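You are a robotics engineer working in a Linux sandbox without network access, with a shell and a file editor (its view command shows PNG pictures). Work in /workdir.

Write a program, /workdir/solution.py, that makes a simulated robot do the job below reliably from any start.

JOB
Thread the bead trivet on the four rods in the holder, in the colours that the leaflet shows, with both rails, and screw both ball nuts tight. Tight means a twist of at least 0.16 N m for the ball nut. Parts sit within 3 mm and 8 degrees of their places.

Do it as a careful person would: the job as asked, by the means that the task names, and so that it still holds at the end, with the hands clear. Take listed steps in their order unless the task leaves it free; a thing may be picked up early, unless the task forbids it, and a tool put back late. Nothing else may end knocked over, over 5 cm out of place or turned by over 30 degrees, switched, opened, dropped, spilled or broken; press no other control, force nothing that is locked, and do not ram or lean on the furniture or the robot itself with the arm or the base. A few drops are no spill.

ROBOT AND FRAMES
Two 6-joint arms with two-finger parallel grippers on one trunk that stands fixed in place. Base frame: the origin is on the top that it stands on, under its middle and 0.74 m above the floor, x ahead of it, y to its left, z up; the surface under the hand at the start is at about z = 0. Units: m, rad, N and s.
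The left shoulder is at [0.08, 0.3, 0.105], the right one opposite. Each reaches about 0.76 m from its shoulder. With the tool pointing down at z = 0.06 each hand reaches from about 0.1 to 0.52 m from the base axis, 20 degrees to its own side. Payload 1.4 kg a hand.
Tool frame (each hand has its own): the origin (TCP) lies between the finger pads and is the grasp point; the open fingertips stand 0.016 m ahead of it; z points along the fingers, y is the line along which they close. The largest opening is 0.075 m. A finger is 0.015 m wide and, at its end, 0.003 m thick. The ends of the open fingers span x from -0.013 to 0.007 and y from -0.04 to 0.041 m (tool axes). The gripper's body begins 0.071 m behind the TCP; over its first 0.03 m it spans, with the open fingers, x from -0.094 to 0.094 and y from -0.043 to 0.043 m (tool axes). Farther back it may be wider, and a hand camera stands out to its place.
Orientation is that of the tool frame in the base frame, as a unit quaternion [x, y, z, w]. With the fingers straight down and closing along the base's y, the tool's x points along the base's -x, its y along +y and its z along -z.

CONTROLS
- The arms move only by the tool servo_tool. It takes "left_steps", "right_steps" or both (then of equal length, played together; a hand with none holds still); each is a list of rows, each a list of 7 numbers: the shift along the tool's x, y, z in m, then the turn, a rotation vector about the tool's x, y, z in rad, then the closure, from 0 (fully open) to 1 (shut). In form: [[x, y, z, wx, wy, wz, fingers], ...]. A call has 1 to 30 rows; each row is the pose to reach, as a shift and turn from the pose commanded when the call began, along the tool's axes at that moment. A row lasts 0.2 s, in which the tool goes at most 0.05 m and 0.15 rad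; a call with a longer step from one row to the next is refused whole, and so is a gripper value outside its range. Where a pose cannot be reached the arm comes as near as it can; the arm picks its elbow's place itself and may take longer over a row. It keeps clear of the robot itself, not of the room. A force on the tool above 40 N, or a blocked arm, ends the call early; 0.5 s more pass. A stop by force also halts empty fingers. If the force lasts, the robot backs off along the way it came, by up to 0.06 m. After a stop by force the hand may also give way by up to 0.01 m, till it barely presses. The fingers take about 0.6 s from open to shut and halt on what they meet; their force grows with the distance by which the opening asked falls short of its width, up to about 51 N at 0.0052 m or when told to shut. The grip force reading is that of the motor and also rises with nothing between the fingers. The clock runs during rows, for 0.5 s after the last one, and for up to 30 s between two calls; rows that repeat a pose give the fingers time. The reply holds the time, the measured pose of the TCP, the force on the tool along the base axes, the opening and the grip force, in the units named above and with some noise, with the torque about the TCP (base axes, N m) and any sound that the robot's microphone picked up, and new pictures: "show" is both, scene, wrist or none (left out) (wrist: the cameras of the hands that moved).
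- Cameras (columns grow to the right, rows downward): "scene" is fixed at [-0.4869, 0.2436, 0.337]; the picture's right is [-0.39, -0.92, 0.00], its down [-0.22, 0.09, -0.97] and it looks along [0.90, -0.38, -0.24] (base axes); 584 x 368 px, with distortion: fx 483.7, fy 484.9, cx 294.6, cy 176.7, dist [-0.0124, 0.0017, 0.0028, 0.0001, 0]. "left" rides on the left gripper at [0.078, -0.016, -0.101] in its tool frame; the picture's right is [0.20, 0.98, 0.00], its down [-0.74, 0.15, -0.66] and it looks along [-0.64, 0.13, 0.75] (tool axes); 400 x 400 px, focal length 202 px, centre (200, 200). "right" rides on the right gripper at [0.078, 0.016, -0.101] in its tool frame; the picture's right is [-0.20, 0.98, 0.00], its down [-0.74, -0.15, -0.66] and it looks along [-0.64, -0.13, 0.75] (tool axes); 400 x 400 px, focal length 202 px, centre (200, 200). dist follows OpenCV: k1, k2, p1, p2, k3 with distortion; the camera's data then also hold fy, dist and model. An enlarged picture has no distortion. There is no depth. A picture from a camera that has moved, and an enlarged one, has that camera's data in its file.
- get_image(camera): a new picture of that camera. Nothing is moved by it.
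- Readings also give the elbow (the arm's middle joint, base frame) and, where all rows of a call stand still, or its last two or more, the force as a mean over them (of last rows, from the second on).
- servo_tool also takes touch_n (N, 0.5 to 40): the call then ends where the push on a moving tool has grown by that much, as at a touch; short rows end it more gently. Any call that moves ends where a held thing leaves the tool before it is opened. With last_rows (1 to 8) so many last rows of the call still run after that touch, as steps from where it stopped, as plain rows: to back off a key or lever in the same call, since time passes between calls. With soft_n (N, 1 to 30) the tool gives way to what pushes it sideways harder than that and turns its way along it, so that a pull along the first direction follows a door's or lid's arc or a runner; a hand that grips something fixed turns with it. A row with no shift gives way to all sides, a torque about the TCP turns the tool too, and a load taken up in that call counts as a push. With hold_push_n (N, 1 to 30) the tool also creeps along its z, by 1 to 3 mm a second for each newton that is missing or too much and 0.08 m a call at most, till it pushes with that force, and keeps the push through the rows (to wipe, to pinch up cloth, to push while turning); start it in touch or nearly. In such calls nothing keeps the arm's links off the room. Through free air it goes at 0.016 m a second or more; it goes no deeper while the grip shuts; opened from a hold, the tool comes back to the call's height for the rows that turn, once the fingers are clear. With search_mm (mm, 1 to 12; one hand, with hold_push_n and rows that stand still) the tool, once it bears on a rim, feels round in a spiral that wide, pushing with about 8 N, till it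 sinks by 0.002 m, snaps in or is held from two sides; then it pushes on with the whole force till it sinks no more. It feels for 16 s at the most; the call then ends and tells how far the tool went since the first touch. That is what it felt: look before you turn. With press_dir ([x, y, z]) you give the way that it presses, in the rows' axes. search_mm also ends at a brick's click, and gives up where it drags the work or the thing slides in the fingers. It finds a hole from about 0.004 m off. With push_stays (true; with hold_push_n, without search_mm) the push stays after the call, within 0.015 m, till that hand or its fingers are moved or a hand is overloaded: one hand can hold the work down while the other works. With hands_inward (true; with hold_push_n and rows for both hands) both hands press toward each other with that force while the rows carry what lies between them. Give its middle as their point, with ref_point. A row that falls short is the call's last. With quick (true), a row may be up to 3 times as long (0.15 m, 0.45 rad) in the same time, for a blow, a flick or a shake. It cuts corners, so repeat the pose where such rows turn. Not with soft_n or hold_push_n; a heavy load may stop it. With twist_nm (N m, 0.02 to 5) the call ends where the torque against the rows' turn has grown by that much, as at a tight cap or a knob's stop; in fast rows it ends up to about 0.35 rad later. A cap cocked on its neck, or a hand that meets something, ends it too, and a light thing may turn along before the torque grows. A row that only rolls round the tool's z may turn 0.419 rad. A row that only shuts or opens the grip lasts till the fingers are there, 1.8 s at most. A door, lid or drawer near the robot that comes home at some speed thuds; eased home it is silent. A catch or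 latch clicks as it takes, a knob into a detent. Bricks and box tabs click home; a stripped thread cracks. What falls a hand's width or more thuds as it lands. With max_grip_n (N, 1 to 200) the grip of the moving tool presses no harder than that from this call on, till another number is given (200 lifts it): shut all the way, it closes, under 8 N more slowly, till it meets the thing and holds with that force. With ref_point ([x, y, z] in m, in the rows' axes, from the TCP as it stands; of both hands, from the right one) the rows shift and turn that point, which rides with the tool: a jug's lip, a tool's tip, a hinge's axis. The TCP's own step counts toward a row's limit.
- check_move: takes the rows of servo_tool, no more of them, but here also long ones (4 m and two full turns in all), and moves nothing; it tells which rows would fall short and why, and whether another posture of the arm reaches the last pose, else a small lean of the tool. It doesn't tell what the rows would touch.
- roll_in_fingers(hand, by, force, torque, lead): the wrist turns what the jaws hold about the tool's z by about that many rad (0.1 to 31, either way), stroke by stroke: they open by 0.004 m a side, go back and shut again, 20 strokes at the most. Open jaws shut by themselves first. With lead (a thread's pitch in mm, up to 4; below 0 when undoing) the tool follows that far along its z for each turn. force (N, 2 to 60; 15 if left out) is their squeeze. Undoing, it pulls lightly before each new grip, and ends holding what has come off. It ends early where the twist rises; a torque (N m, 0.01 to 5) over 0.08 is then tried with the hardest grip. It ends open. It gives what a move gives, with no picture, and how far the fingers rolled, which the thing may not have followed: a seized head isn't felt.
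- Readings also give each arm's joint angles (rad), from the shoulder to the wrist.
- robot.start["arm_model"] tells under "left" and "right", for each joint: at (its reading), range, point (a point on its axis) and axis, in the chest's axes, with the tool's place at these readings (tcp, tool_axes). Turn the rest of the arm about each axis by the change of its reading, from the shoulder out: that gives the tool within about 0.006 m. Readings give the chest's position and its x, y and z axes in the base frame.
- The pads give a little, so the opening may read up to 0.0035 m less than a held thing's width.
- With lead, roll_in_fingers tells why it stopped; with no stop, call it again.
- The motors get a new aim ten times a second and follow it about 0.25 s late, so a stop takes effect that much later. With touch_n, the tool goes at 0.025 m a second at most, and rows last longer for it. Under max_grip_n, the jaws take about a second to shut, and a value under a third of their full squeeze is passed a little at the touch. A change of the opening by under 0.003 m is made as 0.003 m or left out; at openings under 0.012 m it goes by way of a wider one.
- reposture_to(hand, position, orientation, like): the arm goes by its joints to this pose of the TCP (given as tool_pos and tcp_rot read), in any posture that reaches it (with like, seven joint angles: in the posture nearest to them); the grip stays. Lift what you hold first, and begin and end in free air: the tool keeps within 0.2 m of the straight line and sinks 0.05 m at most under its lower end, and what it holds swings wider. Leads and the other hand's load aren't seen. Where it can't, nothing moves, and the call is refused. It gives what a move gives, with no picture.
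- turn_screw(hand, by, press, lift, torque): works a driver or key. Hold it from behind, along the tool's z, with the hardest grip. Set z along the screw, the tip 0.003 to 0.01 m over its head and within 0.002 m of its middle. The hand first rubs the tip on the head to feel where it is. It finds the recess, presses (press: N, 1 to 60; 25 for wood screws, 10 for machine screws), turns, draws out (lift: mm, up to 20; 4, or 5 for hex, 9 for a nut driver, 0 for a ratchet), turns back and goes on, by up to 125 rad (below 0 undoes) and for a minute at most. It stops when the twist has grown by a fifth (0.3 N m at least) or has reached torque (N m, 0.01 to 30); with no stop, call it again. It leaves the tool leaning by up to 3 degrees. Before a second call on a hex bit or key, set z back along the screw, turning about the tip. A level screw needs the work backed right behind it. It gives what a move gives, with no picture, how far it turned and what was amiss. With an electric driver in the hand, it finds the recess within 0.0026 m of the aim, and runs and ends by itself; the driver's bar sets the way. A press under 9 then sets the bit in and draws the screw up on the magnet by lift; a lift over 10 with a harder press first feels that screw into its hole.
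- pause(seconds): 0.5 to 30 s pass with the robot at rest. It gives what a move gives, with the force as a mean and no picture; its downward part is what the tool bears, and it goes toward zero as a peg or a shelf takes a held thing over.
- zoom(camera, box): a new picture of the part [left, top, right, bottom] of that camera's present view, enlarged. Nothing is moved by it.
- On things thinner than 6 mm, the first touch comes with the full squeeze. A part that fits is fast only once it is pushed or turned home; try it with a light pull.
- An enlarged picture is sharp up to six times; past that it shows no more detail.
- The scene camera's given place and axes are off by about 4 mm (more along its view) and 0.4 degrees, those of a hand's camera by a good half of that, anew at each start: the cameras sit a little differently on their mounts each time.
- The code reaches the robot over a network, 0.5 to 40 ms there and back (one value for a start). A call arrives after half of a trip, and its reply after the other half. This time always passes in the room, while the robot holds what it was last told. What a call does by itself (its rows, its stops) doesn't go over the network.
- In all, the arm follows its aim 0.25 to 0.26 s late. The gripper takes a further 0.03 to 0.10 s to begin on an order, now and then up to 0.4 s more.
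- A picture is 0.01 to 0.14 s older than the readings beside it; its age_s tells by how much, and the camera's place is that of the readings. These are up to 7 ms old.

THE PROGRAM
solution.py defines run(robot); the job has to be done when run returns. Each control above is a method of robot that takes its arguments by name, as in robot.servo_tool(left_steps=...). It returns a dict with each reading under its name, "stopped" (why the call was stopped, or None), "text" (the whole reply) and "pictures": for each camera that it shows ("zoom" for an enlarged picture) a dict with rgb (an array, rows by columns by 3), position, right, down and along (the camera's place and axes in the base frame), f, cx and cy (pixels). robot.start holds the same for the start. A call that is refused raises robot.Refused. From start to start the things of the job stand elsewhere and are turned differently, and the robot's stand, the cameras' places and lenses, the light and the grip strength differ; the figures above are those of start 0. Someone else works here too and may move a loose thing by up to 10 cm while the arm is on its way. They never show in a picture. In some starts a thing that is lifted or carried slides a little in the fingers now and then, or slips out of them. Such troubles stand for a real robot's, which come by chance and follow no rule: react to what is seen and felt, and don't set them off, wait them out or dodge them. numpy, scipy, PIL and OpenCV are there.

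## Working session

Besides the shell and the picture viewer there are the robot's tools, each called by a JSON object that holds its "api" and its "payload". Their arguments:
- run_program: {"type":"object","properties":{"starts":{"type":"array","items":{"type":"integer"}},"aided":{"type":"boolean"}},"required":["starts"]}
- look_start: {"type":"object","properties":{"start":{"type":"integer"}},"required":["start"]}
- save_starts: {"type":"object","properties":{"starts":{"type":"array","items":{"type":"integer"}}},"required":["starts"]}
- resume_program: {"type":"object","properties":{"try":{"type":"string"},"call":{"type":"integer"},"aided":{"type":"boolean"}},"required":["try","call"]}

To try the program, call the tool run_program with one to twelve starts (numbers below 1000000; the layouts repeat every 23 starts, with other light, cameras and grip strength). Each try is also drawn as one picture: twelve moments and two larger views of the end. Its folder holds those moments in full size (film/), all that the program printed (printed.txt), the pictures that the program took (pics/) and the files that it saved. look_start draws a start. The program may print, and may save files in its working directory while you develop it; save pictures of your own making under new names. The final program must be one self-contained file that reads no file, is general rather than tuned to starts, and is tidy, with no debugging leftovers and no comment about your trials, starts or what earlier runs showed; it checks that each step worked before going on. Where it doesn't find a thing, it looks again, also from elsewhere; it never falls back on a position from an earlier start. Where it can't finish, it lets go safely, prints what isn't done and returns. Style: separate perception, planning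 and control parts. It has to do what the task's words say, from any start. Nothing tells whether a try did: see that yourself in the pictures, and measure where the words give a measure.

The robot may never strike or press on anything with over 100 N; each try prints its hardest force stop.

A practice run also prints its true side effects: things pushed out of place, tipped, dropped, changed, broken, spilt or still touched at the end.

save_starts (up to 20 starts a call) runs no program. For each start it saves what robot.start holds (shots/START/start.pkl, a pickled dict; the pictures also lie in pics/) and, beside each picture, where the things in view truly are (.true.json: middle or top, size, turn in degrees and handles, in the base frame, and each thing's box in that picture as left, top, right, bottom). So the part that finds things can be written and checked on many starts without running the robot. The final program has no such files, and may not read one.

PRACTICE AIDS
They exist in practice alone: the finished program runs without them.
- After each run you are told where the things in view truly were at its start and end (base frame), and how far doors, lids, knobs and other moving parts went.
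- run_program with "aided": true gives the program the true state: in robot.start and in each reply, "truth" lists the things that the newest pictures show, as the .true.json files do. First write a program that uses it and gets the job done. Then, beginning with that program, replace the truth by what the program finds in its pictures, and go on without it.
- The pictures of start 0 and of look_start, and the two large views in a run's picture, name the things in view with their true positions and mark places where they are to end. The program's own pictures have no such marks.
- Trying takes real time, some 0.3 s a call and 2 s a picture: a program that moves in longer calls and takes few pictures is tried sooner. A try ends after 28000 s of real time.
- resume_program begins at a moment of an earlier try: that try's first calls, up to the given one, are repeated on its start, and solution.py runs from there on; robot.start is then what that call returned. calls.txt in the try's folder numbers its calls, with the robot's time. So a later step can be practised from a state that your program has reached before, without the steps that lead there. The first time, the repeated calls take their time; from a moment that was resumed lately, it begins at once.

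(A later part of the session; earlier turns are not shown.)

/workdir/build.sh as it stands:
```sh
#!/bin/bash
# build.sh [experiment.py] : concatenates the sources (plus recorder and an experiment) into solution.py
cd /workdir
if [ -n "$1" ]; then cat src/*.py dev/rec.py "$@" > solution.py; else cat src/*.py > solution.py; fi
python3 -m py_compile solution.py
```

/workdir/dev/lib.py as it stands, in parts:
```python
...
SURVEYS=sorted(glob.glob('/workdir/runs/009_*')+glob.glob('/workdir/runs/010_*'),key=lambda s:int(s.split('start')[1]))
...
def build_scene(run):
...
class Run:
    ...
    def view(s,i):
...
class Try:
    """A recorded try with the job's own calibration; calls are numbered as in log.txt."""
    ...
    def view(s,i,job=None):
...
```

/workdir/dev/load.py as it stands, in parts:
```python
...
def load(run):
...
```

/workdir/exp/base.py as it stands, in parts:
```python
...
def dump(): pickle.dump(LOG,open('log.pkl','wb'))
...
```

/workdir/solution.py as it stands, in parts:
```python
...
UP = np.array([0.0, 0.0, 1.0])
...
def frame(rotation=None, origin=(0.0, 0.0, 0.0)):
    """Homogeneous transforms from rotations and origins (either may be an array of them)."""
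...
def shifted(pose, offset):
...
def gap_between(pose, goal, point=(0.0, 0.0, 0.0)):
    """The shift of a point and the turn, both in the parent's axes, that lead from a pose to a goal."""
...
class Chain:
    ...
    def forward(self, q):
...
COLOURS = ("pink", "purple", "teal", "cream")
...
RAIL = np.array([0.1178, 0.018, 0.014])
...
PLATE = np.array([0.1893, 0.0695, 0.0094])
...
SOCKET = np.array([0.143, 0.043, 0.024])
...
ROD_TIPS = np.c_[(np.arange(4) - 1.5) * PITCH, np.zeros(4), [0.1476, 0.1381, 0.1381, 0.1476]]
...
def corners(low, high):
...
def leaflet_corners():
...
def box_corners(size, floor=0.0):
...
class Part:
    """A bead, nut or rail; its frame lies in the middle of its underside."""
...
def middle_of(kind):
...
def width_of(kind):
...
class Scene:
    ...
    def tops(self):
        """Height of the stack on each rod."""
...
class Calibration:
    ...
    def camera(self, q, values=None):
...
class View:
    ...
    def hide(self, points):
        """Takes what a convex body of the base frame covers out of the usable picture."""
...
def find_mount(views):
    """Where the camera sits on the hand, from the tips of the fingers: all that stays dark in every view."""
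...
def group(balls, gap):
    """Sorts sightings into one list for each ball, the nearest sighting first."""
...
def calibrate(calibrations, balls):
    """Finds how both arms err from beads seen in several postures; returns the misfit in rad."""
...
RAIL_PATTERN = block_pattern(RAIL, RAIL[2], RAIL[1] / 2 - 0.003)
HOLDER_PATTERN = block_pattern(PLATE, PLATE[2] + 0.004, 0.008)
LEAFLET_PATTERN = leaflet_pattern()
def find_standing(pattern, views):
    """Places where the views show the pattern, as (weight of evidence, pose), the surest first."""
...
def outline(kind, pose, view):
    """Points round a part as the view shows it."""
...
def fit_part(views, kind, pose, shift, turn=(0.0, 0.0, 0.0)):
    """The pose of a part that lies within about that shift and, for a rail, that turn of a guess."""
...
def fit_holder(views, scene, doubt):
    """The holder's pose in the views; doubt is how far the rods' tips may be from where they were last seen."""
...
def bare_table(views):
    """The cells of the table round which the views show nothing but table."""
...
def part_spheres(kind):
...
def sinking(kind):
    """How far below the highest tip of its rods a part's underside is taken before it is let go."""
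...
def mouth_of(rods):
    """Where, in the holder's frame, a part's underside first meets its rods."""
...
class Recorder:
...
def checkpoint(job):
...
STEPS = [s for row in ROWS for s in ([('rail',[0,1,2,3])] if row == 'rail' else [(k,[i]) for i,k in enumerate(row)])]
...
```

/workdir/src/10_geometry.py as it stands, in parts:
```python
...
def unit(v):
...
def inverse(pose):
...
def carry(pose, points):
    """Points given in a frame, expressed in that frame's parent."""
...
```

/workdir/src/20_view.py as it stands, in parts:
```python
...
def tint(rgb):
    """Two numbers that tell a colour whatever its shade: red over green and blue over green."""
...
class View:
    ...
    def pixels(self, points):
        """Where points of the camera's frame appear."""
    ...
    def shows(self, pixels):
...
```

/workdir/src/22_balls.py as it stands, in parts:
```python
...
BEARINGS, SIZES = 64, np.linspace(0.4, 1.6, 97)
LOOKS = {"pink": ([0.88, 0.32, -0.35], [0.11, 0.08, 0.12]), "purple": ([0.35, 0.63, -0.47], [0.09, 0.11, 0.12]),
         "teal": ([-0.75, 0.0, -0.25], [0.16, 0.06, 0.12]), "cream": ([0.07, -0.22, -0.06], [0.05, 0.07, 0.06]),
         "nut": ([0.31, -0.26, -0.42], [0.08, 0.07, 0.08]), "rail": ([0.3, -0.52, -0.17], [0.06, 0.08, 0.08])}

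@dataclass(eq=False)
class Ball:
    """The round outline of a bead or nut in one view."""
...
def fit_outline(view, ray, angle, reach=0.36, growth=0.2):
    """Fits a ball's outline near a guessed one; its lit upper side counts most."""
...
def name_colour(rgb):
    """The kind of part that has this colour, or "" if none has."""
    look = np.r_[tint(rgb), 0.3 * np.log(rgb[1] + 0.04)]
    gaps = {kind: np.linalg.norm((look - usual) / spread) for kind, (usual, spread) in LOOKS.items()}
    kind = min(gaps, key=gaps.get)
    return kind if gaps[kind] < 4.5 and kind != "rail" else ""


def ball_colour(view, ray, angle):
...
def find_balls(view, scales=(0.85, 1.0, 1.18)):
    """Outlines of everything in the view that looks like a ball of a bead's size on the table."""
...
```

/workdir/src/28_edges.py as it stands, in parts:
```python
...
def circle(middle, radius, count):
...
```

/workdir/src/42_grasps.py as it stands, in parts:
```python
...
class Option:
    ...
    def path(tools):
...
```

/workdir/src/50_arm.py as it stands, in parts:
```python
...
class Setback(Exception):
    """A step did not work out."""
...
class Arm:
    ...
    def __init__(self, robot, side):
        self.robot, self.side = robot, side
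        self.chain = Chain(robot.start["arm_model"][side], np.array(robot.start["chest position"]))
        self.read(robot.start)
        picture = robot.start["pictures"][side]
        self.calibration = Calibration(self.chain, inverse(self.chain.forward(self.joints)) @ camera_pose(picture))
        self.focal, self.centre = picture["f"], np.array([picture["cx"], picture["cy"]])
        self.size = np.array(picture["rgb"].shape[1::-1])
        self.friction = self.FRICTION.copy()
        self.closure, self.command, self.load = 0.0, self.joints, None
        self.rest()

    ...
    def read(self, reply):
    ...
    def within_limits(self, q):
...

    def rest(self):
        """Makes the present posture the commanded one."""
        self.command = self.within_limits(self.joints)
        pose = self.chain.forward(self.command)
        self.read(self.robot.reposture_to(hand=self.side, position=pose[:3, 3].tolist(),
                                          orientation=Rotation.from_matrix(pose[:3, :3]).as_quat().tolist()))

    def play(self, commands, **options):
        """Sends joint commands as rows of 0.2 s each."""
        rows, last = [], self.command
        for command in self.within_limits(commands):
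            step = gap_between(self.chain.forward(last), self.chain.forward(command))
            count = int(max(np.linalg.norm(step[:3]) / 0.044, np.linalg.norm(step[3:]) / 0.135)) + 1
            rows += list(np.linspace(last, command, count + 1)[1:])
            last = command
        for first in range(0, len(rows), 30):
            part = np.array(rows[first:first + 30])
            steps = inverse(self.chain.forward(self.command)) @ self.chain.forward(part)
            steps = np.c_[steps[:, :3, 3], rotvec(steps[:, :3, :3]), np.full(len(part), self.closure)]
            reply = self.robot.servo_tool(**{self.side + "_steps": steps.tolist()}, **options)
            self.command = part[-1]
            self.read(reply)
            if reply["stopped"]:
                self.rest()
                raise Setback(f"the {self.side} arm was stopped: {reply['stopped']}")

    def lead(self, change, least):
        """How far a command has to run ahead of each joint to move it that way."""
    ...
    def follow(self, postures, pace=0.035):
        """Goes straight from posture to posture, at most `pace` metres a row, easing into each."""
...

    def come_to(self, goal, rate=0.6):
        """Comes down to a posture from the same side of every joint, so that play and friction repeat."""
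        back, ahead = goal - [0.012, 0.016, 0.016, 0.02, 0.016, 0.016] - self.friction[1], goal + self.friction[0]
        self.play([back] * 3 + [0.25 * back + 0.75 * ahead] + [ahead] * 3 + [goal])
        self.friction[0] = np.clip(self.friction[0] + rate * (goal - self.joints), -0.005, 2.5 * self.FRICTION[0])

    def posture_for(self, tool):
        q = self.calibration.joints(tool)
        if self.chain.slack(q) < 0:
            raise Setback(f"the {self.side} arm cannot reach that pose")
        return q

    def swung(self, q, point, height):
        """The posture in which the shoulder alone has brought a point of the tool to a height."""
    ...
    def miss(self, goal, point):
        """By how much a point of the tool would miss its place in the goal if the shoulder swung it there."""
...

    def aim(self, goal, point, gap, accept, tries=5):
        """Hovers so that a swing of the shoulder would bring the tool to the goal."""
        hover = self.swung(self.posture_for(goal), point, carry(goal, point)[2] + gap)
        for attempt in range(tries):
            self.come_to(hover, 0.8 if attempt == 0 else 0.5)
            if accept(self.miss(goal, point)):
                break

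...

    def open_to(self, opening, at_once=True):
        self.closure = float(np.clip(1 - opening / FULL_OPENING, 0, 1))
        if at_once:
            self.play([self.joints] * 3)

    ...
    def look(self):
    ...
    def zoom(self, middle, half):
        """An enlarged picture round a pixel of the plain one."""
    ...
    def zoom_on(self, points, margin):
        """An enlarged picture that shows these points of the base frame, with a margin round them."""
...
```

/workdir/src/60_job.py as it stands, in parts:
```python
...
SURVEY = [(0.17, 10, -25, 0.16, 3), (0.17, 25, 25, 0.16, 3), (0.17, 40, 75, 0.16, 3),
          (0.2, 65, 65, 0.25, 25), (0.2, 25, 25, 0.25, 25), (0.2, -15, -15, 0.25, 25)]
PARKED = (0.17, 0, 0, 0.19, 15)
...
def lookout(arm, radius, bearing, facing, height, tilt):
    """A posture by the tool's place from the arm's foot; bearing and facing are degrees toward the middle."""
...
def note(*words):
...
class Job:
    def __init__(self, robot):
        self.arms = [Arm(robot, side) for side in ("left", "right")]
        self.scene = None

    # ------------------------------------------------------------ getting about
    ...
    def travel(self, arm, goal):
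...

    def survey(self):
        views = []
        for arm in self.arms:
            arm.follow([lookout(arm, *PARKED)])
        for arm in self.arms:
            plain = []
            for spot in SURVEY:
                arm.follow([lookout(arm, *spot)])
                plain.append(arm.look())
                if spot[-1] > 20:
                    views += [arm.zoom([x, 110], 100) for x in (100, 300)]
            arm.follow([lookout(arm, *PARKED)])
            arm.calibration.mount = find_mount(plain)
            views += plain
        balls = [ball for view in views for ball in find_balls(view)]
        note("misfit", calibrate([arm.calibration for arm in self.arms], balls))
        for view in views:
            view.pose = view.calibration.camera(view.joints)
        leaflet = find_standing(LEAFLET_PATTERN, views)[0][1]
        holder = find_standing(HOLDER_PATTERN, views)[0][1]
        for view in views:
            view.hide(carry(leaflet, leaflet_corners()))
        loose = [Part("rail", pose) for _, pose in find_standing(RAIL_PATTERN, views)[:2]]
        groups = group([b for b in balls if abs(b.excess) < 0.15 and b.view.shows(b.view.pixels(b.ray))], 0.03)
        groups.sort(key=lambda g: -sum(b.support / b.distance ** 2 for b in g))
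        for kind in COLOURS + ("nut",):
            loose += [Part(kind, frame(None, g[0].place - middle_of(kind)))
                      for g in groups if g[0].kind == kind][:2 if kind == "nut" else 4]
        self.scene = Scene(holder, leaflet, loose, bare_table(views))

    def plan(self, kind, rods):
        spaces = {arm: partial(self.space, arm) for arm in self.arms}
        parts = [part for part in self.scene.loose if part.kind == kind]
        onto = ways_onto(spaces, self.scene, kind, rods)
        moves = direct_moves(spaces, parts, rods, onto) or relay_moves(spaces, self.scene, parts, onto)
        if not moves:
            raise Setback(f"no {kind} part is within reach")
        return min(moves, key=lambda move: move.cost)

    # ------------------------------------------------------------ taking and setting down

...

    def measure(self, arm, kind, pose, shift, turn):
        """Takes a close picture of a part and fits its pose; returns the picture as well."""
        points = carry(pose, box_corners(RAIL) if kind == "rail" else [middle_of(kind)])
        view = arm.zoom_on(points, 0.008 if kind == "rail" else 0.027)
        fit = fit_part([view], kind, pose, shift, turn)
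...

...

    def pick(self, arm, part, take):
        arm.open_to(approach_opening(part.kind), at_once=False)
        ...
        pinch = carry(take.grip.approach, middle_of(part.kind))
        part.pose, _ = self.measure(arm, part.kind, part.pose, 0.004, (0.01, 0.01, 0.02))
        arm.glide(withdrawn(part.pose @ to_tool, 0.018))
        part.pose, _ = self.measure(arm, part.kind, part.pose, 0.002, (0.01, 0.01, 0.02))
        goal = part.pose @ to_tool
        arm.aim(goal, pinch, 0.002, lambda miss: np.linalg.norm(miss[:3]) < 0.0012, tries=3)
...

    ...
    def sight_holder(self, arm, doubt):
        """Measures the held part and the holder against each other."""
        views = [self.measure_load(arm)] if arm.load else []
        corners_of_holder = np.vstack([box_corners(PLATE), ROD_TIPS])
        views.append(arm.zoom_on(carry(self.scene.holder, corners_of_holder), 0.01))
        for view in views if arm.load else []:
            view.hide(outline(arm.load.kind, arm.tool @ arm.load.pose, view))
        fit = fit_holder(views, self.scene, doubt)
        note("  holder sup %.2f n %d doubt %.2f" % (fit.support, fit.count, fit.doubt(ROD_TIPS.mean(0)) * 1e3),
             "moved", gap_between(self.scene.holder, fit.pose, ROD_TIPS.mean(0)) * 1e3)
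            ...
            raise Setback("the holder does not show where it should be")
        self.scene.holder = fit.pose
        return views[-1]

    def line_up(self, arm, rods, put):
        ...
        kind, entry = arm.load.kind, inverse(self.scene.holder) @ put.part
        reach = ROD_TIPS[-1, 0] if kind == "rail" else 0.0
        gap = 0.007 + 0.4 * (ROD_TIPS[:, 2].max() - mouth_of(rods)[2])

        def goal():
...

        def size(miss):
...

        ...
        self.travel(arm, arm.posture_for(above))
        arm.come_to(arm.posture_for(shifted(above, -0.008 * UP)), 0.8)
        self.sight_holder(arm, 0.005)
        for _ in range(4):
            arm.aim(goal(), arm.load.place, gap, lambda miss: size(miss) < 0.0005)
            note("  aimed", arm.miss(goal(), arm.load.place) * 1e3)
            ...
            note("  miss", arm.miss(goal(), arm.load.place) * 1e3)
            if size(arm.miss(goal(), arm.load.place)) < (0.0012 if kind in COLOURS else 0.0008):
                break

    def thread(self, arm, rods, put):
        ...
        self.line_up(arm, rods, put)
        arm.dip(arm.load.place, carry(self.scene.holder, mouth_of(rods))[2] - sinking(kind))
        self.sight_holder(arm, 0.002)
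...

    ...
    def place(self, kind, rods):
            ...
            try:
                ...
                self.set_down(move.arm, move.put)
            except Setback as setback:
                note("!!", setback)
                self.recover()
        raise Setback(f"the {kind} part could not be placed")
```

```bash
cd /workdir; cat src/26_patterns.py; cat > tmp/t4.py <<'EOF'
import sys; sys.path.insert(0,'dev')
from lib import *
# colours of known balls in all plain views
rows=[]
def add(v,parts,tag):
    for p in parts:
        if p.kind=='rail': continue
        l=carry(inverse(v.pose),p.middle); d=np.linalg.norm(l)
        if l[2]<.05 or d>.45 or not v.shows(v.pixels(l)): continue
        b=fit_outline(v,unit(l),np.arcsin(.0125/d),0.6)
        if b and b.support>.7:
            c=ball_colour(v,b.ray,b.angle); rows.append((p.kind,*tint(c),0.3*np.log(c[1]+.04),tag,b.kind))
T=Try('runs/013_start0')
for i in T.w:
    if T.calls[i][0]=='get_image' and i>42:
        job=T.job(i); add(T.view(i,job),job.scene.loose,'13:%d'%i)
for run in SURVEYS:
    C,V,S=build_scene(run)
    for v in V['left']+V['right']:
        if v.focal<250: add(v,S.loose,run[-7:])
pickle.dump(rows,open('tmp/colours.pkl','wb'))
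im=np.full((600,1200,3),255,np.uint8); col=dict(pink=(150,0,255),purple=(160,0,100),teal=(150,150,0),cream=(0,190,220),nut=(0,40,90))
for k,r,b,g,tag,kk in rows:
    for u in ((300+r*250,300-b*250),(900+(r+b)*500,100-g*700)): cv2.circle(im,(int(u[0]),int(u[1])),4 if tag[:2]=='13' else 2,col[k],1 if tag[:2]=='13' else -1)
    if k!=kk: print(k,kk,np.round([r,b,g],2),tag)
cv2.imwrite('tmp/a.png',im)
for k in col:
    a=np.array([r[1:4] for r in rows if r[0]==k]); print(k,len(a),np.median(a,0),a.std(0),np.corrcoef(a.T)[[0,0,1],[1,2,2]])
EOF
python3 tmp/t4.py
```

```text
# ---------------------------------------------------------------- finding holder, rails and leaflet

WOOD, TABLE, PAPER = range(3)


@dataclass
class Pattern:
    """What a standing thing looks like: groups of probes, each with the surface it should show.

    A probe is one point or several, of which one has to show that surface."""
    groups: list
    anchor: np.ndarray
    period: float

    def match(self, view, poses, stride=1):
        score, placed = 1.0, inverse(view.pose) @ poses
        for surface, probes in self.groups:
            probes = probes[::stride]
            pixels = view.pixels(carry(placed, probes.reshape(-1, 3))).reshape(len(poses), len(probes), -1, 2)
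            seen = view.shows(pixels).all(2)
            shown = view.sample(np.ascontiguousarray(view.surfaces[..., surface]), pixels).max(2)
            score = score * (shown * seen).sum(1) / np.maximum(seen.sum(1), 0.85 * len(probes))
        return score

    def search(self, view, count=3, reach=0.85):
        """The best standing places in one view, as (score, pose)."""
        grid = view.grid(2)
        grid = grid[(view.sample(view.surfaces, grid)[..., WOOD] > 0.7) & view.shows(grid)]
        places, distance = view.ground(view.rays(grid), self.anchor[2])
        places = np.unique(np.round(places[distance < reach, :2] / 0.008), axis=0) * 0.008
        yaws = np.arange(0, self.period, np.radians(10))
        tries = np.c_[np.repeat(places, len(yaws), 0), np.tile(yaws, len(places))]
        if not len(tries):
            return []
        tries = tries[np.argsort(-self.match(view, self.poses(tries), 3))[:400]]
        scores, found = self.match(view, self.poses(tries)), []
        while len(found) < count and scores.max() > 0.15:
            best = tries[scores.argmax()]
            scores[np.linalg.norm(tries[:, :2] - best[:2], axis=1) < 0.05] = 0
            for step in (1.0, 0.5, 0.25):
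                near = best + step * np.array([0.005, 0.005, 0.05]) * (np.indices((5, 5, 5)).reshape(3, -1).T - 2)
                weights = self.match(view, self.poses(near))
                best = np.average(near, 0, np.exp((weights - weights.max()) / 0.02))
            found.append((self.match(view, self.poses(best[None]))[0], self.poses(best)))
        return found

    def poses(self, tries):
        return level_frame(*np.moveaxis(tries, -1, 0)) @ frame(None, -self.anchor * [1, 1, 0])


def block_pattern(size, top, inset):
    """A wooden block on the table."""
    length, width = size[0] / 2, size[1] / 2
    along = np.linspace(-1, 1, 12)

    def round_it(x, y):
        return np.stack([np.stack(np.broadcast_arrays(x, y, z), -1) for z in (-0.004, top + 0.004)], 1)

    inside = np.stack([along * (length - 0.006), (width - inset) * (-1) ** np.arange(12), 0 * along + size[2] * 0.6], -1)
    sides = [round_it(along * length, sign * (width + 0.007)) for sign in (-1, 1)]
    ends = round_it(np.repeat([-1, 1], 3) * (length + 0.011), np.tile([0, -0.7, 0.7], 2) * width)
    return Pattern([(WOOD, inside[:, None]), (TABLE, sides[0]), (TABLE, sides[1]), (TABLE, ends)],
                   np.array([0, 0, size[2] * 0.6]), np.pi)


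def leaflet_pattern():
    """The sheet's lower half: two drawings on white paper, with the table before it."""
    across = np.linspace(0.012, SHEET[0] - 0.012, 15)
    drawn = on_sheet(np.linspace(0.235, 0.39, 9), 0.044)
    blank = np.vstack([on_sheet(across, 0.012), on_sheet([0.19, 0.205, 0.06, 0.03], 0.044),
                       on_sheet([0.32, 0.35, 0.38], 0.075)])
    before = on_sheet(across, 0.0) - [0, 0.012, 0]
    return Pattern([(WOOD, drawn[:, None]), (PAPER, blank[:, None]), (TABLE, before[:, None])],
                   drawn.mean(0), 2 * np.pi)


RAIL_PATTERN = block_pattern(RAIL, RAIL[2], RAIL[1] / 2 - 0.003)
HOLDER_PATTERN = block_pattern(PLATE, PLATE[2] + 0.004, 0.008)
LEAFLET_PATTERN = leaflet_pattern()


def find_standing(pattern, views):
    """Places where the views show the pattern, as (weight of evidence, pose), the surest first."""
    found = [(score, np.linalg.norm(pose[:3, 3] - view.pose[:3, 3]), pose)
             for view in views for score, pose in pattern.search(view) if score > 0.5]
    places = []
    for score, distance, pose in sorted(found, key=lambda f: f[1] / f[0] ** 2):
        same = [place for place in places if np.linalg.norm(place[1][:3, 3] - pose[:3, 3]) < 0.045]
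        if same:
            same[0][0] += score ** 6
        else:
            places.append([score ** 6, pose])
    return sorted(map(tuple, places), key=lambda place: -place[0])
cream nut [ 0.18 -0.33 -0.27] 13:267
pink 161 [ 0.9221  0.3459 -0.3457] [0.06   0.0524 0.0472] [ 0.1921 -0.3806  0.3697]
purple 210 [ 0.3637  0.6426 -0.4361] [0.0577 0.0763 0.0454] [0.4654 0.0321 0.1089]
teal 122 [-0.8575 -0.0037 -0.2358] [0.137  0.0275 0.0558] [-0.1533 -0.3532 -0.0699]
cream 173 [ 0.0651 -0.2089 -0.0666] [0.034  0.0488 0.0449] [-0.6862 -0.3979  0.6096]
nut 72 [ 0.3548 -0.3042 -0.3892] [0.0663 0.0498 0.0459] [-0.7717  0.6569 -0.3919]
```

View /workdir/tmp/a.png

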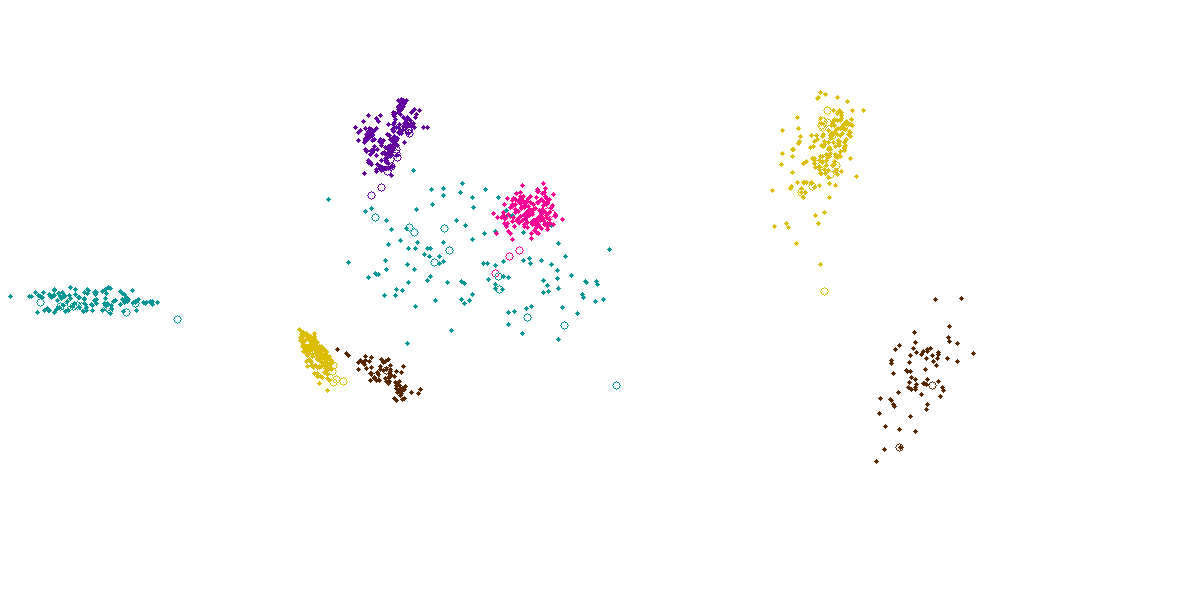

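```bash
cd /workdir; python3 - <<'EOF'
import re
def sub(f,a,b,n=1):
    s=open(f).read(); assert s.count(a)>=1,(f,a); open(f,'w').write(s.replace(a,b) if n==0 else s.replace(a,b,n))
s=open('src/22_balls.py').read()
a=s.index('LOOKS = {'); b=s.index('@dataclass(eq=False)\nclass Ball')
s=s[:a]+'''LOOKS = [("pink", [0.88, 0.3, -0.35], [0.11, 0.09, 0.12]), ("purple", [0.35, 0.6, -0.47], [0.09, 0.12, 0.12]),
         ("teal", [-0.75, 0.0, -0.25], [0.16, 0.06, 0.12]), ("nut", [0.33, -0.28, -0.42], [0.08, 0.07, 0.07]),
         ("cream", [0.07, -0.22, -0.06], [0.05, 0.07, 0.06]), ("cream", [0.13, -0.31, -0.22], [0.04, 0.045, 0.06]),
         ("", [0.3, -0.52, -0.17], [0.06, 0.08, 0.08])]


'''+s[b:]
s=s.replace('''    gaps = {kind: np.linalg.norm((look - usual) / spread) for kind, (usual, spread) in LOOKS.items()}
    kind = min(gaps, key=gaps.get)
    return kind if gaps[kind] < 4.5 and kind != "rail" else ""
''','''    gap, kind = min((np.linalg.norm((look - usual) / spread), kind) for kind, usual, spread in LOOKS)
    return kind if gap < 4.5 else ""
''')
open('src/22_balls.py','w').write(s)

f='src/50_arm.py'
s=open(f).read()
a=s.index('    def rest(self):'); b=s.index('    def play(self')
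s=s[:a]+'''    def step_to(self, command):
        """Commands a posture close by, which the joints then take with the least tremor."""
        self.command = self.within_limits(command)
        pose = self.chain.forward(self.command)
        self.read(self.robot.reposture_to(hand=self.side, position=pose[:3, 3].tolist(),
                                          orientation=Rotation.from_matrix(pose[:3, :3]).as_quat().tolist(),
                                          like=np.insert(self.command, 2, 0.0).tolist()))

    def rest(self):
        """Makes the present posture the commanded one, so that no joint creeps on."""
        self.step_to(self.joints)

'''+s[b:]
a=s.index('    def come_to(self'); b=s.index('    def posture_for(self')
s=s[:a]+'''    def come_to(self, goal, rate=0.6):
        """Comes down to a posture from the same side of every joint, so that play and friction repeat."""
        back = goal - [0.012, 0.016, 0.016, 0.02, 0.016, 0.016] - self.friction[1]
        if np.abs(goal - self.joints).max() > 0.06:
            self.play([back] * 2)
        else:
            self.step_to(back)
        self.step_to(goal + self.settling)
        self.settling = np.clip(self.settling + rate * (goal - self.joints), -0.02, 0.05)

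'''+s[b:]
s=s.replace('''        self.friction = self.FRICTION.copy()
''','''        self.friction, self.settling = self.FRICTION.copy(), self.FRICTION[0] * 1.2
''')
a=s.index('    def aim(self'); b=s.index('    def open_to(self')
s=s[:a]+'''    def aim(self, goal, point, gap, accept, tries=6):
        """Hovers so that a swing of the shoulder would bring the tool to the goal."""
        hover = self.swung(self.posture_for(goal), point, carry(goal, point)[2] + gap)
        for attempt in range(tries):
            self.come_to(hover, 0.7 if attempt == 0 else 0.45)
            if accept(self.miss(goal, point)):
                break
        self.rest()

    def dip(self, point, height, pace=0.003):
        """Lowers or lifts a point of the tool with the shoulder alone: the other joints stay stuck."""
        start = self.joints
        change = self.swung(start, point, height) - start
        count = int(abs(height - carry(self.tool, point)[2]) / pace) + 1
        commands = start + np.arange(1, count + 1)[:, None] / count * change + self.lead(change, 0.001)
        self.play(list(commands) + [commands[-1]] * 2)

    def sink(self, point, height):
        """Dips until the point is down, or something bears it."""
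        self.dip(point, height)
        for _ in range(2):
            if carry(self.tool, point)[2] < height + 0.003 or self.force[2] > 3.0:
                break
            more = self.swung(self.joints, point, height) - self.joints
            self.play(self.command + np.array([0.3, 0.6, 0.9, 0.9, 0.9])[:, None] * more)

'''+s[b:]
open(f,'w').write(s)

f='src/60_job.py'
sub(f,'''        self.scene = None
''','''        self.scene, self.sighted = None, {}
''')
s=open(f).read()
a=s.index('    def measure(self, arm'); b=s.index('    def pick(self')
s=s[:a]+'''    def close_up(self, arm, kind, pose):
        points = carry(pose, box_corners(RAIL) if kind == "rail" else [middle_of(kind)])
        return arm.zoom_on(points, 0.008 if kind == "rail" else 0.027)

    def measure(self, view, kind, pose, shift, turn):
        fit = fit_part([view], kind, pose, shift, turn)
        note("  part sup %.2f n %d" % (fit.support, fit.count), "moved", gap_between(pose, fit.pose) * 1e3)
        if fit.support < 0.55:
            raise Setback(f"the {kind} part does not show where it should be")
        return fit.pose

    def measure_load(self, arm, view=None, shift=0.003, turn=(0.02, 0.04, 0.02)):
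        if abs(arm.opening - width_of(arm.load.kind) + 0.001) > 0.004:
            raise Setback(f"the {arm.side} hand has lost its part")
        view = view or self.close_up(arm, arm.load.kind, arm.tool @ arm.load.pose)
        tool = view.pose @ inverse(arm.calibration.mount)
        arm.load.pose = inverse(tool) @ self.measure(view, arm.load.kind, tool @ arm.load.pose, shift, turn)
        view.hide(outline(arm.load.kind, tool @ arm.load.pose, view))

'''+s[b:]
s=s.replace('''        part.pose, _ = self.measure(arm, part.kind, part.pose, 0.004, (0.01, 0.01, 0.02))
''','''        part.pose = self.measure(self.close_up(arm, part.kind, part.pose), part.kind, part.pose, 0.005, (0.01, 0.01, 0.02))
''').replace('''        part.pose, _ = self.measure(arm, part.kind, part.pose, 0.002, (0.01, 0.01, 0.02))
''','''        part.pose = self.measure(self.close_up(arm, part.kind, part.pose), part.kind, part.pose, 0.002, (0.01, 0.01, 0.02))
''')
s=s.replace('''        views = [self.measure_load(arm)] if arm.load else []
        corners_of_holder = np.vstack([box_corners(PLATE), ROD_TIPS])
        views.append(arm.zoom_on(carry(self.scene.holder, corners_of_holder), 0.01))
        for view in views if arm.load else []:
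            view.hide(outline(arm.load.kind, arm.tool @ arm.load.pose, view))
        fit = fit_holder(views, self.scene, doubt)
''','''        points = carry(self.scene.holder, np.vstack([box_corners(PLATE), ROD_TIPS]))
        if arm.load:
            held = part_spheres(arm.load.kind)
            points = np.vstack([points, carry(arm.tool @ arm.load.pose, corners(
                (held[:, :3] - held[:, 3:]).min(0), (held[:, :3] + held[:, 3:]).max(0)))])
        views = [arm.zoom_on(points, 0.007)]
        if arm.load:
            self.measure_load(arm, views[0])
        fit = fit_holder(views, self.scene, doubt)
''').replace('''        self.scene.holder = fit.pose
''','''        self.scene.holder = self.sighted[arm.side] = fit.pose
''').replace('''        reach = ROD_TIPS[-1, 0] if kind == "rail" else 0.0
''','''        self.scene.holder = self.sighted.get(arm.side, self.scene.holder)
        reach = ROD_TIPS[-1, 0] if kind == "rail" else 0.0
''').replace('''        arm.come_to(arm.posture_for(shifted(above, -0.008 * UP)), 0.8)
''','''        arm.come_to(arm.posture_for(shifted(above, -0.008 * UP)), 0.7)
''').replace("arm.dip(arm.load.place, carry(self.scene.holder, mouth_of(rods))[2] - sinking(kind))","arm.sink(arm.load.place, carry(self.scene.holder, mouth_of(rods))[2] - sinking(kind))")
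s=s.replace('''        for _ in range(4):
            arm.aim(goal(), arm.load.place, gap, lambda miss: size(miss) < 0.0005)''','''        allowed = 0.0013 if kind in COLOURS else 0.0008
        for _ in range(4):
            arm.aim(goal(), arm.load.place, gap, lambda miss: size(miss) < 0.6 * allowed)''').replace("< (0.0012 if kind in COLOURS else 0.0008):","< allowed:")
s=s.replace('''            except Setback as setback:
                note("!!", setback)
''','''            except Setback as setback:
                note("!!", setback)
                if "within reach" in str(setback):
                    self.search()
''')
a=s.index('    def survey(self):'); b=s.index('    def plan(self')
s=s[:a]+'''    def survey(self):
        views = []
        for arm in self.arms:
            arm.follow([lookout(arm, *PARKED)])
        for arm in self.arms:
            plain = []
            for spot in SURVEY:
                arm.follow([lookout(arm, *spot)])
                plain.append(arm.look())
                if spot[-1] > 20:
                    views += [arm.zoom([x, 110], 100) for x in (100, 300)]
            arm.follow([lookout(arm, *PARKED)])
            arm.calibration.mount = find_mount(plain)
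            views += plain
        balls = [ball for view in views for ball in find_balls(view)]
        note("misfit", calibrate([arm.calibration for arm in self.arms], balls))
        for view in views:
            view.pose = view.calibration.camera(view.joints)
        self.scene = Scene(find_standing(HOLDER_PATTERN, views)[0][1], find_standing(LEAFLET_PATTERN, views)[0][1], [])
        self.take_stock(views, balls)

    def search(self):
        views = []
        for arm in self.arms:
            for spot in SURVEY[1:]:
                self.travel(arm, lookout(arm, *spot))
                views.append(arm.look())
        self.take_stock(views, [ball for view in views for ball in find_balls(view)])

    def take_stock(self, views, balls):
        scene = self.scene
        scene.bare = bare_table(views)
        for view in views:
            view.hide(carry(scene.leaflet, leaflet_corners()))
            view.hide(carry(scene.holder, box_corners([SOCKET[0], SOCKET[1], scene.tops().max()])))
        used = [kind for kind, _ in scene.threaded] + [arm.load.kind for arm in self.arms if arm.load]
        scene.loose = [Part("rail", pose) for _, pose in find_standing(RAIL_PATTERN, views)[:2 - used.count("rail")]]
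        groups = group([b for b in balls if abs(b.excess) < 0.15 and b.view.shows(b.view.pixels(b.ray))], 0.03)
        groups.sort(key=lambda g: -sum(b.support / b.distance ** 2 for b in g))
        for kind in COLOURS + ("nut",):
            scene.loose += [Part(kind, frame(None, g[0].place - middle_of(kind)))
                            for g in groups if g[0].kind == kind][:(2 if kind == "nut" else 4) - used.count(kind)]
        note("stock", [(p.kind, *(p.place[:2] * 1e3).round().astype(int).tolist()) for p in scene.loose])

'''+s[b:]
open(f,'w').write(s)
EOF
cat > exp/f3.py <<'EOF'


def run(robot):
    robot=Recorder(robot); t=_time.time()
    job=Job(robot); job.survey(); checkpoint(job)
    for kind,rods in STEPS:
        try: job.place(kind,rods)
        except Setback as e: print(e); break
        checkpoint(job)
    print(_time.time()-t)
EOF
./build.sh exp/f3.py; python3 -m pyflakes solution.py 2>&1 | head
```

```text
python3.13: No module named pyflakes
```

{"api": "run_program", "payload": {"starts": [0,2,11,7]}}

```text
start 0: the program ran to its end; ended at 326 s after 325 calls; force stops 0; side effects: tv frame tipped; tv bead00 is still touched; picture: runs/015_start0/film.png
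truly, at the start (base frame, m): trivet bead middle [0.469, -0.375, 0.015], turned -65.0 degrees; trivet bead middle [0.095, 0.062, 0.015], turned -48.0 degrees; trivet bead middle [0.207, 0.017, 0.015], turned -48.0 degrees; trivet bead middle [0.422, -0.278, 0.015], turned -65.0 degrees; trivet bead middle [0.136, 0.098, 0.015], turned -48.0 degrees; trivet bead middle [0.06, 0.102, 0.015], turned -48.0 degrees; trivet bead middle [0.167, -0.019, 0.015], turned -48.0 degrees; trivet bead middle [0.397, -0.35, 0.015], turned -65.0 degrees; trivet rail middle [0.317, 0.261, 0.007], turned 167.0 degrees; trivet bead middle [0.492, -0.424, 0.015], turned -65.0 degrees; trivet bead middle [0.131, 0.022, 0.015], turned -48.0 degrees; trivet bead middle [0.1, 0.138, 0.015], turned -48.0 degrees; trivet bead middle [0.445, -0.327, 0.015], turned -65.0 degrees; trivet bead middle [0.443, -0.447, 0.015], turned -65.0 degrees; trivet bead middle [0.373, -0.301, 0.015], turned -65.0 degrees; trivet bead middle [0.42, -0.399, 0.015], turned -65.0 degrees
truly, at the end (base frame, m): trivet bead middle [0.377, -0.107, 0.174], turned -94.0 degrees; trivet bead middle [0.095, 0.062, 0.015], turned -48.0 degrees; trivet bead middle [0.355, -0.13, 0.029], turned 127.0 degrees; trivet bead middle [0.316, -0.093, 0.029], turned -29.0 degrees; trivet bead middle [0.359, -0.164, 0.028], turned -34.0 degrees; trivet bead middle [0.06, 0.102, 0.015], turned -48.0 degrees; trivet bead middle [0.374, -0.148, 0.029], turned -37.0 degrees; trivet bead middle [0.397, -0.35, 0.015], turned -65.0 degrees; trivet rail middle [0.317, 0.261, 0.007], turned 167.0 degrees; trivet bead middle [0.492, -0.424, 0.015], turned -65.0 degrees; trivet bead middle [0.131, 0.021, 0.015], turned -48.0 degrees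; trivet bead middle [0.1, 0.138, 0.015], turned -48.0 degrees; trivet bead middle [0.445, -0.327, 0.015], turned -65.0 degrees; trivet bead middle [0.443, -0.447, 0.015], turned -65.0 degrees; trivet bead middle [0.373, -0.301, 0.015], turned -65.0 degrees; trivet bead middle [0.42, -0.399, 0.015], turned -65.0 degrees
154 !! the holder does not show where it should be
289 !! the pink part has not gone onto its rod
294 !! the holder does not show where it should be
299 !! the holder does not show where it should be
304 !! the holder does not show where it should be
309 !! the holder does not show where it should be
314 !! the holder does not show where it should be
319 !! the holder does not show where it should be
324 !! the holder does not show where it should be
the pink part could not be placed
406.55682492256165

start 2: the program crashed; ended at 413 s after 404 calls; force stops 0; side effects: tv rail1 is still touched; picture: runs/015_start2/film.png
truly, at the start (base frame, m): trivet bead middle [0.34, -0.358, 0.015], turned -91.0 degrees; trivet bead middle [0.288, 0.235, 0.015], turned -84.0 degrees; trivet bead middle [0.353, 0.133, 0.015], turned -84.0 degrees; trivet bead middle [0.342, -0.25, 0.015], turned -91.0 degrees; trivet bead middle [0.342, 0.24, 0.015], turned -84.0 degrees; trivet bead middle [0.283, 0.288, 0.015], turned -84.0 degrees; trivet bead middle [0.299, 0.127, 0.015], turned -84.0 degrees; trivet bead middle [0.287, -0.303, 0.015], turned -91.0 degrees; trivet rail middle [0.492, 0.228, 0.007], turned -84.0 degrees; trivet bead middle [0.339, -0.412, 0.015], turned -91.0 degrees; trivet bead middle [0.294, 0.181, 0.015], turned -84.0 degrees; trivet bead middle [0.336, 0.294, 0.015], turned -84.0 degrees; trivet bead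 middle [0.341, -0.304, 0.015], turned -91.0 degrees; trivet bead middle [0.285, -0.411, 0.015], turned -91.0 degrees; trivet bead middle [0.288, -0.249, 0.015], turned -91.0 degrees; trivet bead middle [0.286, -0.357, 0.015], turned -91.0 degrees
truly, at the end (base frame, m): trivet bead middle [0.344, -0.067, 0.056], turned 20.0 degrees; trivet bead middle [0.345, -0.094, 0.035], turned -103.0 degrees; trivet bead middle [0.345, -0.04, 0.035], turned -50.0 degrees; trivet bead middle [0.342, 0.24, 0.015], turned -84.0 degrees; trivet bead middle [0.345, -0.094, 0.056], turned -102.0 degrees; trivet bead middle [0.345, -0.121, 0.035], turned -93.0 degrees; trivet bead middle [0.345, -0.12, 0.056], turned 1.0 degrees; trivet rail middle [0.492, 0.228, 0.007], turned -84.0 degrees; trivet bead middle [0.339, -0.412, 0.015], turned -91.0 degrees; trivet bead middle [0.344, -0.041, 0.056], turned -93.0 degrees; trivet bead middle [0.336, 0.294, 0.015], turned -84.0 degrees; trivet bead middle [0.341, -0.304, 0.015], turned -91.0 degrees; trivet bead middle [0.345, -0.067, 0.035], turned 21.0 degrees; trivet bead middle [0.288, -0.249, 0.015], turned -91.0 degrees; trivet bead middle [0.286, -0.357, 0.015], turned -91.0 degrees; trivet bead middle [0.347, 0.187, 0.015], turned -84.0 degrees
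353 !! the rail part has not gone onto its rod
403 !! the rail part has not gone onto its rod
Traceback (most recent call last):
  File "solution.py", line 1821, in run
    try: job.place(kind,rods)
         ~~~~~~~~~^^^^^^^^^^^
  File "solution.py", line 1757, in place
    put = min(rod_options(self.space(arm), self.scene.holder, kind, rods, [grip]), key=lambda o: o.cost)
ValueError: min() iterable argument is empty

start 11: the program ran to its end; ended at 803 s after 766 calls; force stops 0; side effects: none; picture: runs/015_start11/film.png
truly, at the start (base frame, m): trivet bead middle [0.188, 0.069, 0.015], turned -119.0 degrees; trivet bead middle [0.439, 0.368, 0.015], turned -143.0 degrees; trivet bead middle [0.385, 0.26, 0.015], turned -143.0 degrees; trivet bead middle [0.241, 0.163, 0.015], turned -119.0 degrees; trivet bead middle [0.471, 0.325, 0.015], turned -143.0 degrees; trivet bead middle [0.482, 0.4, 0.015], turned -143.0 degrees; trivet bead middle [0.352, 0.303, 0.015], turned -143.0 degrees; trivet bead middle [0.167, 0.142, 0.015], turned -119.0 degrees; trivet rail middle [0.652, 0.259, 0.007], turned -114.0 degrees; trivet bead middle [0.396, 0.336, 0.015], turned -143.0 degrees; trivet bead middle [0.514, 0.357, 0.015], turned -143.0 degrees; trivet bead middle [0.214, 0.116, 0.015], turned -119.0 degrees; trivet bead middle [0.115, 0.048, 0.015], turned -119.0 degrees; trivet bead middle [0.193, 0.189, 0.015], turned -119.0 degrees; trivet bead middle [0.141, 0.095, 0.015], turned -119.0 degrees; trivet bead middle [0.428, 0.292, 0.015], turned -143.0 degrees
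truly, at the end (base frame, m): trivet bead middle [0.39, 0.114, 0.056], turned -33.0 degrees; trivet bead middle [0.427, 0.152, 0.113], turned -158.0 degrees; trivet bead middle [0.39, 0.115, 0.035], turned -132.0 degrees; trivet bead middle [0.428, 0.152, 0.035], turned -54.0 degrees; trivet bead middle [0.389, 0.114, 0.092], turned -118.0 degrees; trivet bead middle [0.409, 0.133, 0.056], turned -157.0 degrees; trivet bead middle [0.371, 0.095, 0.035], turned -139.0 degrees; trivet bead middle [0.408, 0.133, 0.092], turned -98.0 degrees; trivet rail middle [0.4, 0.123, 0.131], turned 45.0 degrees; trivet bead middle [0.371, 0.095, 0.092], turned -55.0 degrees; trivet bead middle [0.37, 0.096, 0.056], turned -138.0 degrees; trivet bead middle [0.427, 0.151, 0.056], turned -157.0 degrees; trivet bead middle [0.427, 0.152, 0.092], turned -74.0 degrees; trivet bead middle [0.408, 0.133, 0.035], turned -23.0 degrees; trivet bead middle [0.409, 0.133, 0.113], turned -22.0 degrees; trivet bead middle [0.39, 0.114, 0.113], turned -46.0 degrees
442 !! the left hand has lost its part
442 !! no cream part is within reach
686 !! the left arm cannot reach that pose
959.137904882431

start 7: the program ran to its end; ended at 221 s after 233 calls; force stops 0; side effects: tv bead12 is still touched; picture: runs/015_start7/film.png
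truly, at the start (base frame, m): trivet bead middle [0.484, -0.353, 0.015], turned -34.0 degrees; trivet bead middle [0.125, 0.059, 0.015], turned -44.0 degrees; trivet bead middle [0.394, -0.293, 0.015], turned -34.0 degrees; trivet bead middle [0.162, 0.098, 0.015], turned -44.0 degrees; trivet bead middle [0.086, 0.096, 0.015], turned -44.0 degrees; trivet bead middle [0.202, -0.016, 0.015], turned -44.0 degrees; trivet bead middle [0.409, -0.368, 0.015], turned -34.0 degrees; trivet rail middle [0.28, 0.138, 0.007], turned -10.0 degrees; trivet bead middle [0.528, -0.384, 0.015], turned -34.0 degrees; trivet bead middle [0.123, 0.135, 0.015], turned -44.0 degrees; trivet bead middle [0.439, -0.323, 0.015], turned -34.0 degrees; trivet bead middle [0.364, -0.337, 0.015], turned -34.0 degrees; trivet bead middle [0.453, -0.398, 0.015], turned -34.0 degrees; trivet bead middle [0.201, 0.06, 0.015], turned -44.0 degrees; trivet rail middle [0.601, -0.278, 0.007], turned 21.0 degrees; ball nut middle [0.258, -0.121, 0.012], turned -28.0 degrees
truly, at the end (base frame, m): trivet bead middle [0.484, -0.353, 0.015], turned -34.0 degrees; trivet bead middle [0.126, 0.059, 0.015], turned -44.0 degrees; trivet bead middle [0.394, -0.293, 0.015], turned -34.0 degrees; trivet bead middle [0.163, 0.098, 0.015], turned -44.0 degrees; trivet bead middle [0.087, 0.096, 0.015], turned -44.0 degrees; trivet bead middle [0.398, -0.125, 0.182], turned -79.0 degrees; trivet rail middle [0.28, 0.138, 0.007], turned -10.0 degrees; trivet bead middle [0.528, -0.384, 0.015], turned -34.0 degrees; trivet bead middle [0.124, 0.135, 0.015], turned -44.0 degrees; trivet bead middle [0.439, -0.323, 0.015], turned -34.0 degrees; trivet bead middle [0.364, -0.337, 0.015], turned -34.0 degrees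; trivet bead middle [0.202, 0.06, 0.015], turned -44.0 degrees; trivet rail middle [0.601, -0.278, 0.007], turned 21.0 degrees; ball nut middle [0.258, -0.121, 0.012], turned -28.0 degrees; ball nut middle [0.309, -0.191, 0.012], turned 142.0 degrees; trivet frame middle [0.372, -0.096, 0.079], turned -45.0 degrees
65 !! the pink part has not gone onto its rod
88 !! the pink part has not gone onto its rod
113 !! the pink part has not gone onto its rod
138 !! the pink part has not gone onto its rod
157 !! the pink part has not gone onto its rod
186 !! the pink part has not gone onto its rod
201 !! the pink part has not gone onto its rod
232 !! the pink part has not gone onto its rod
the pink part could not be placed
279.37016558647156
```

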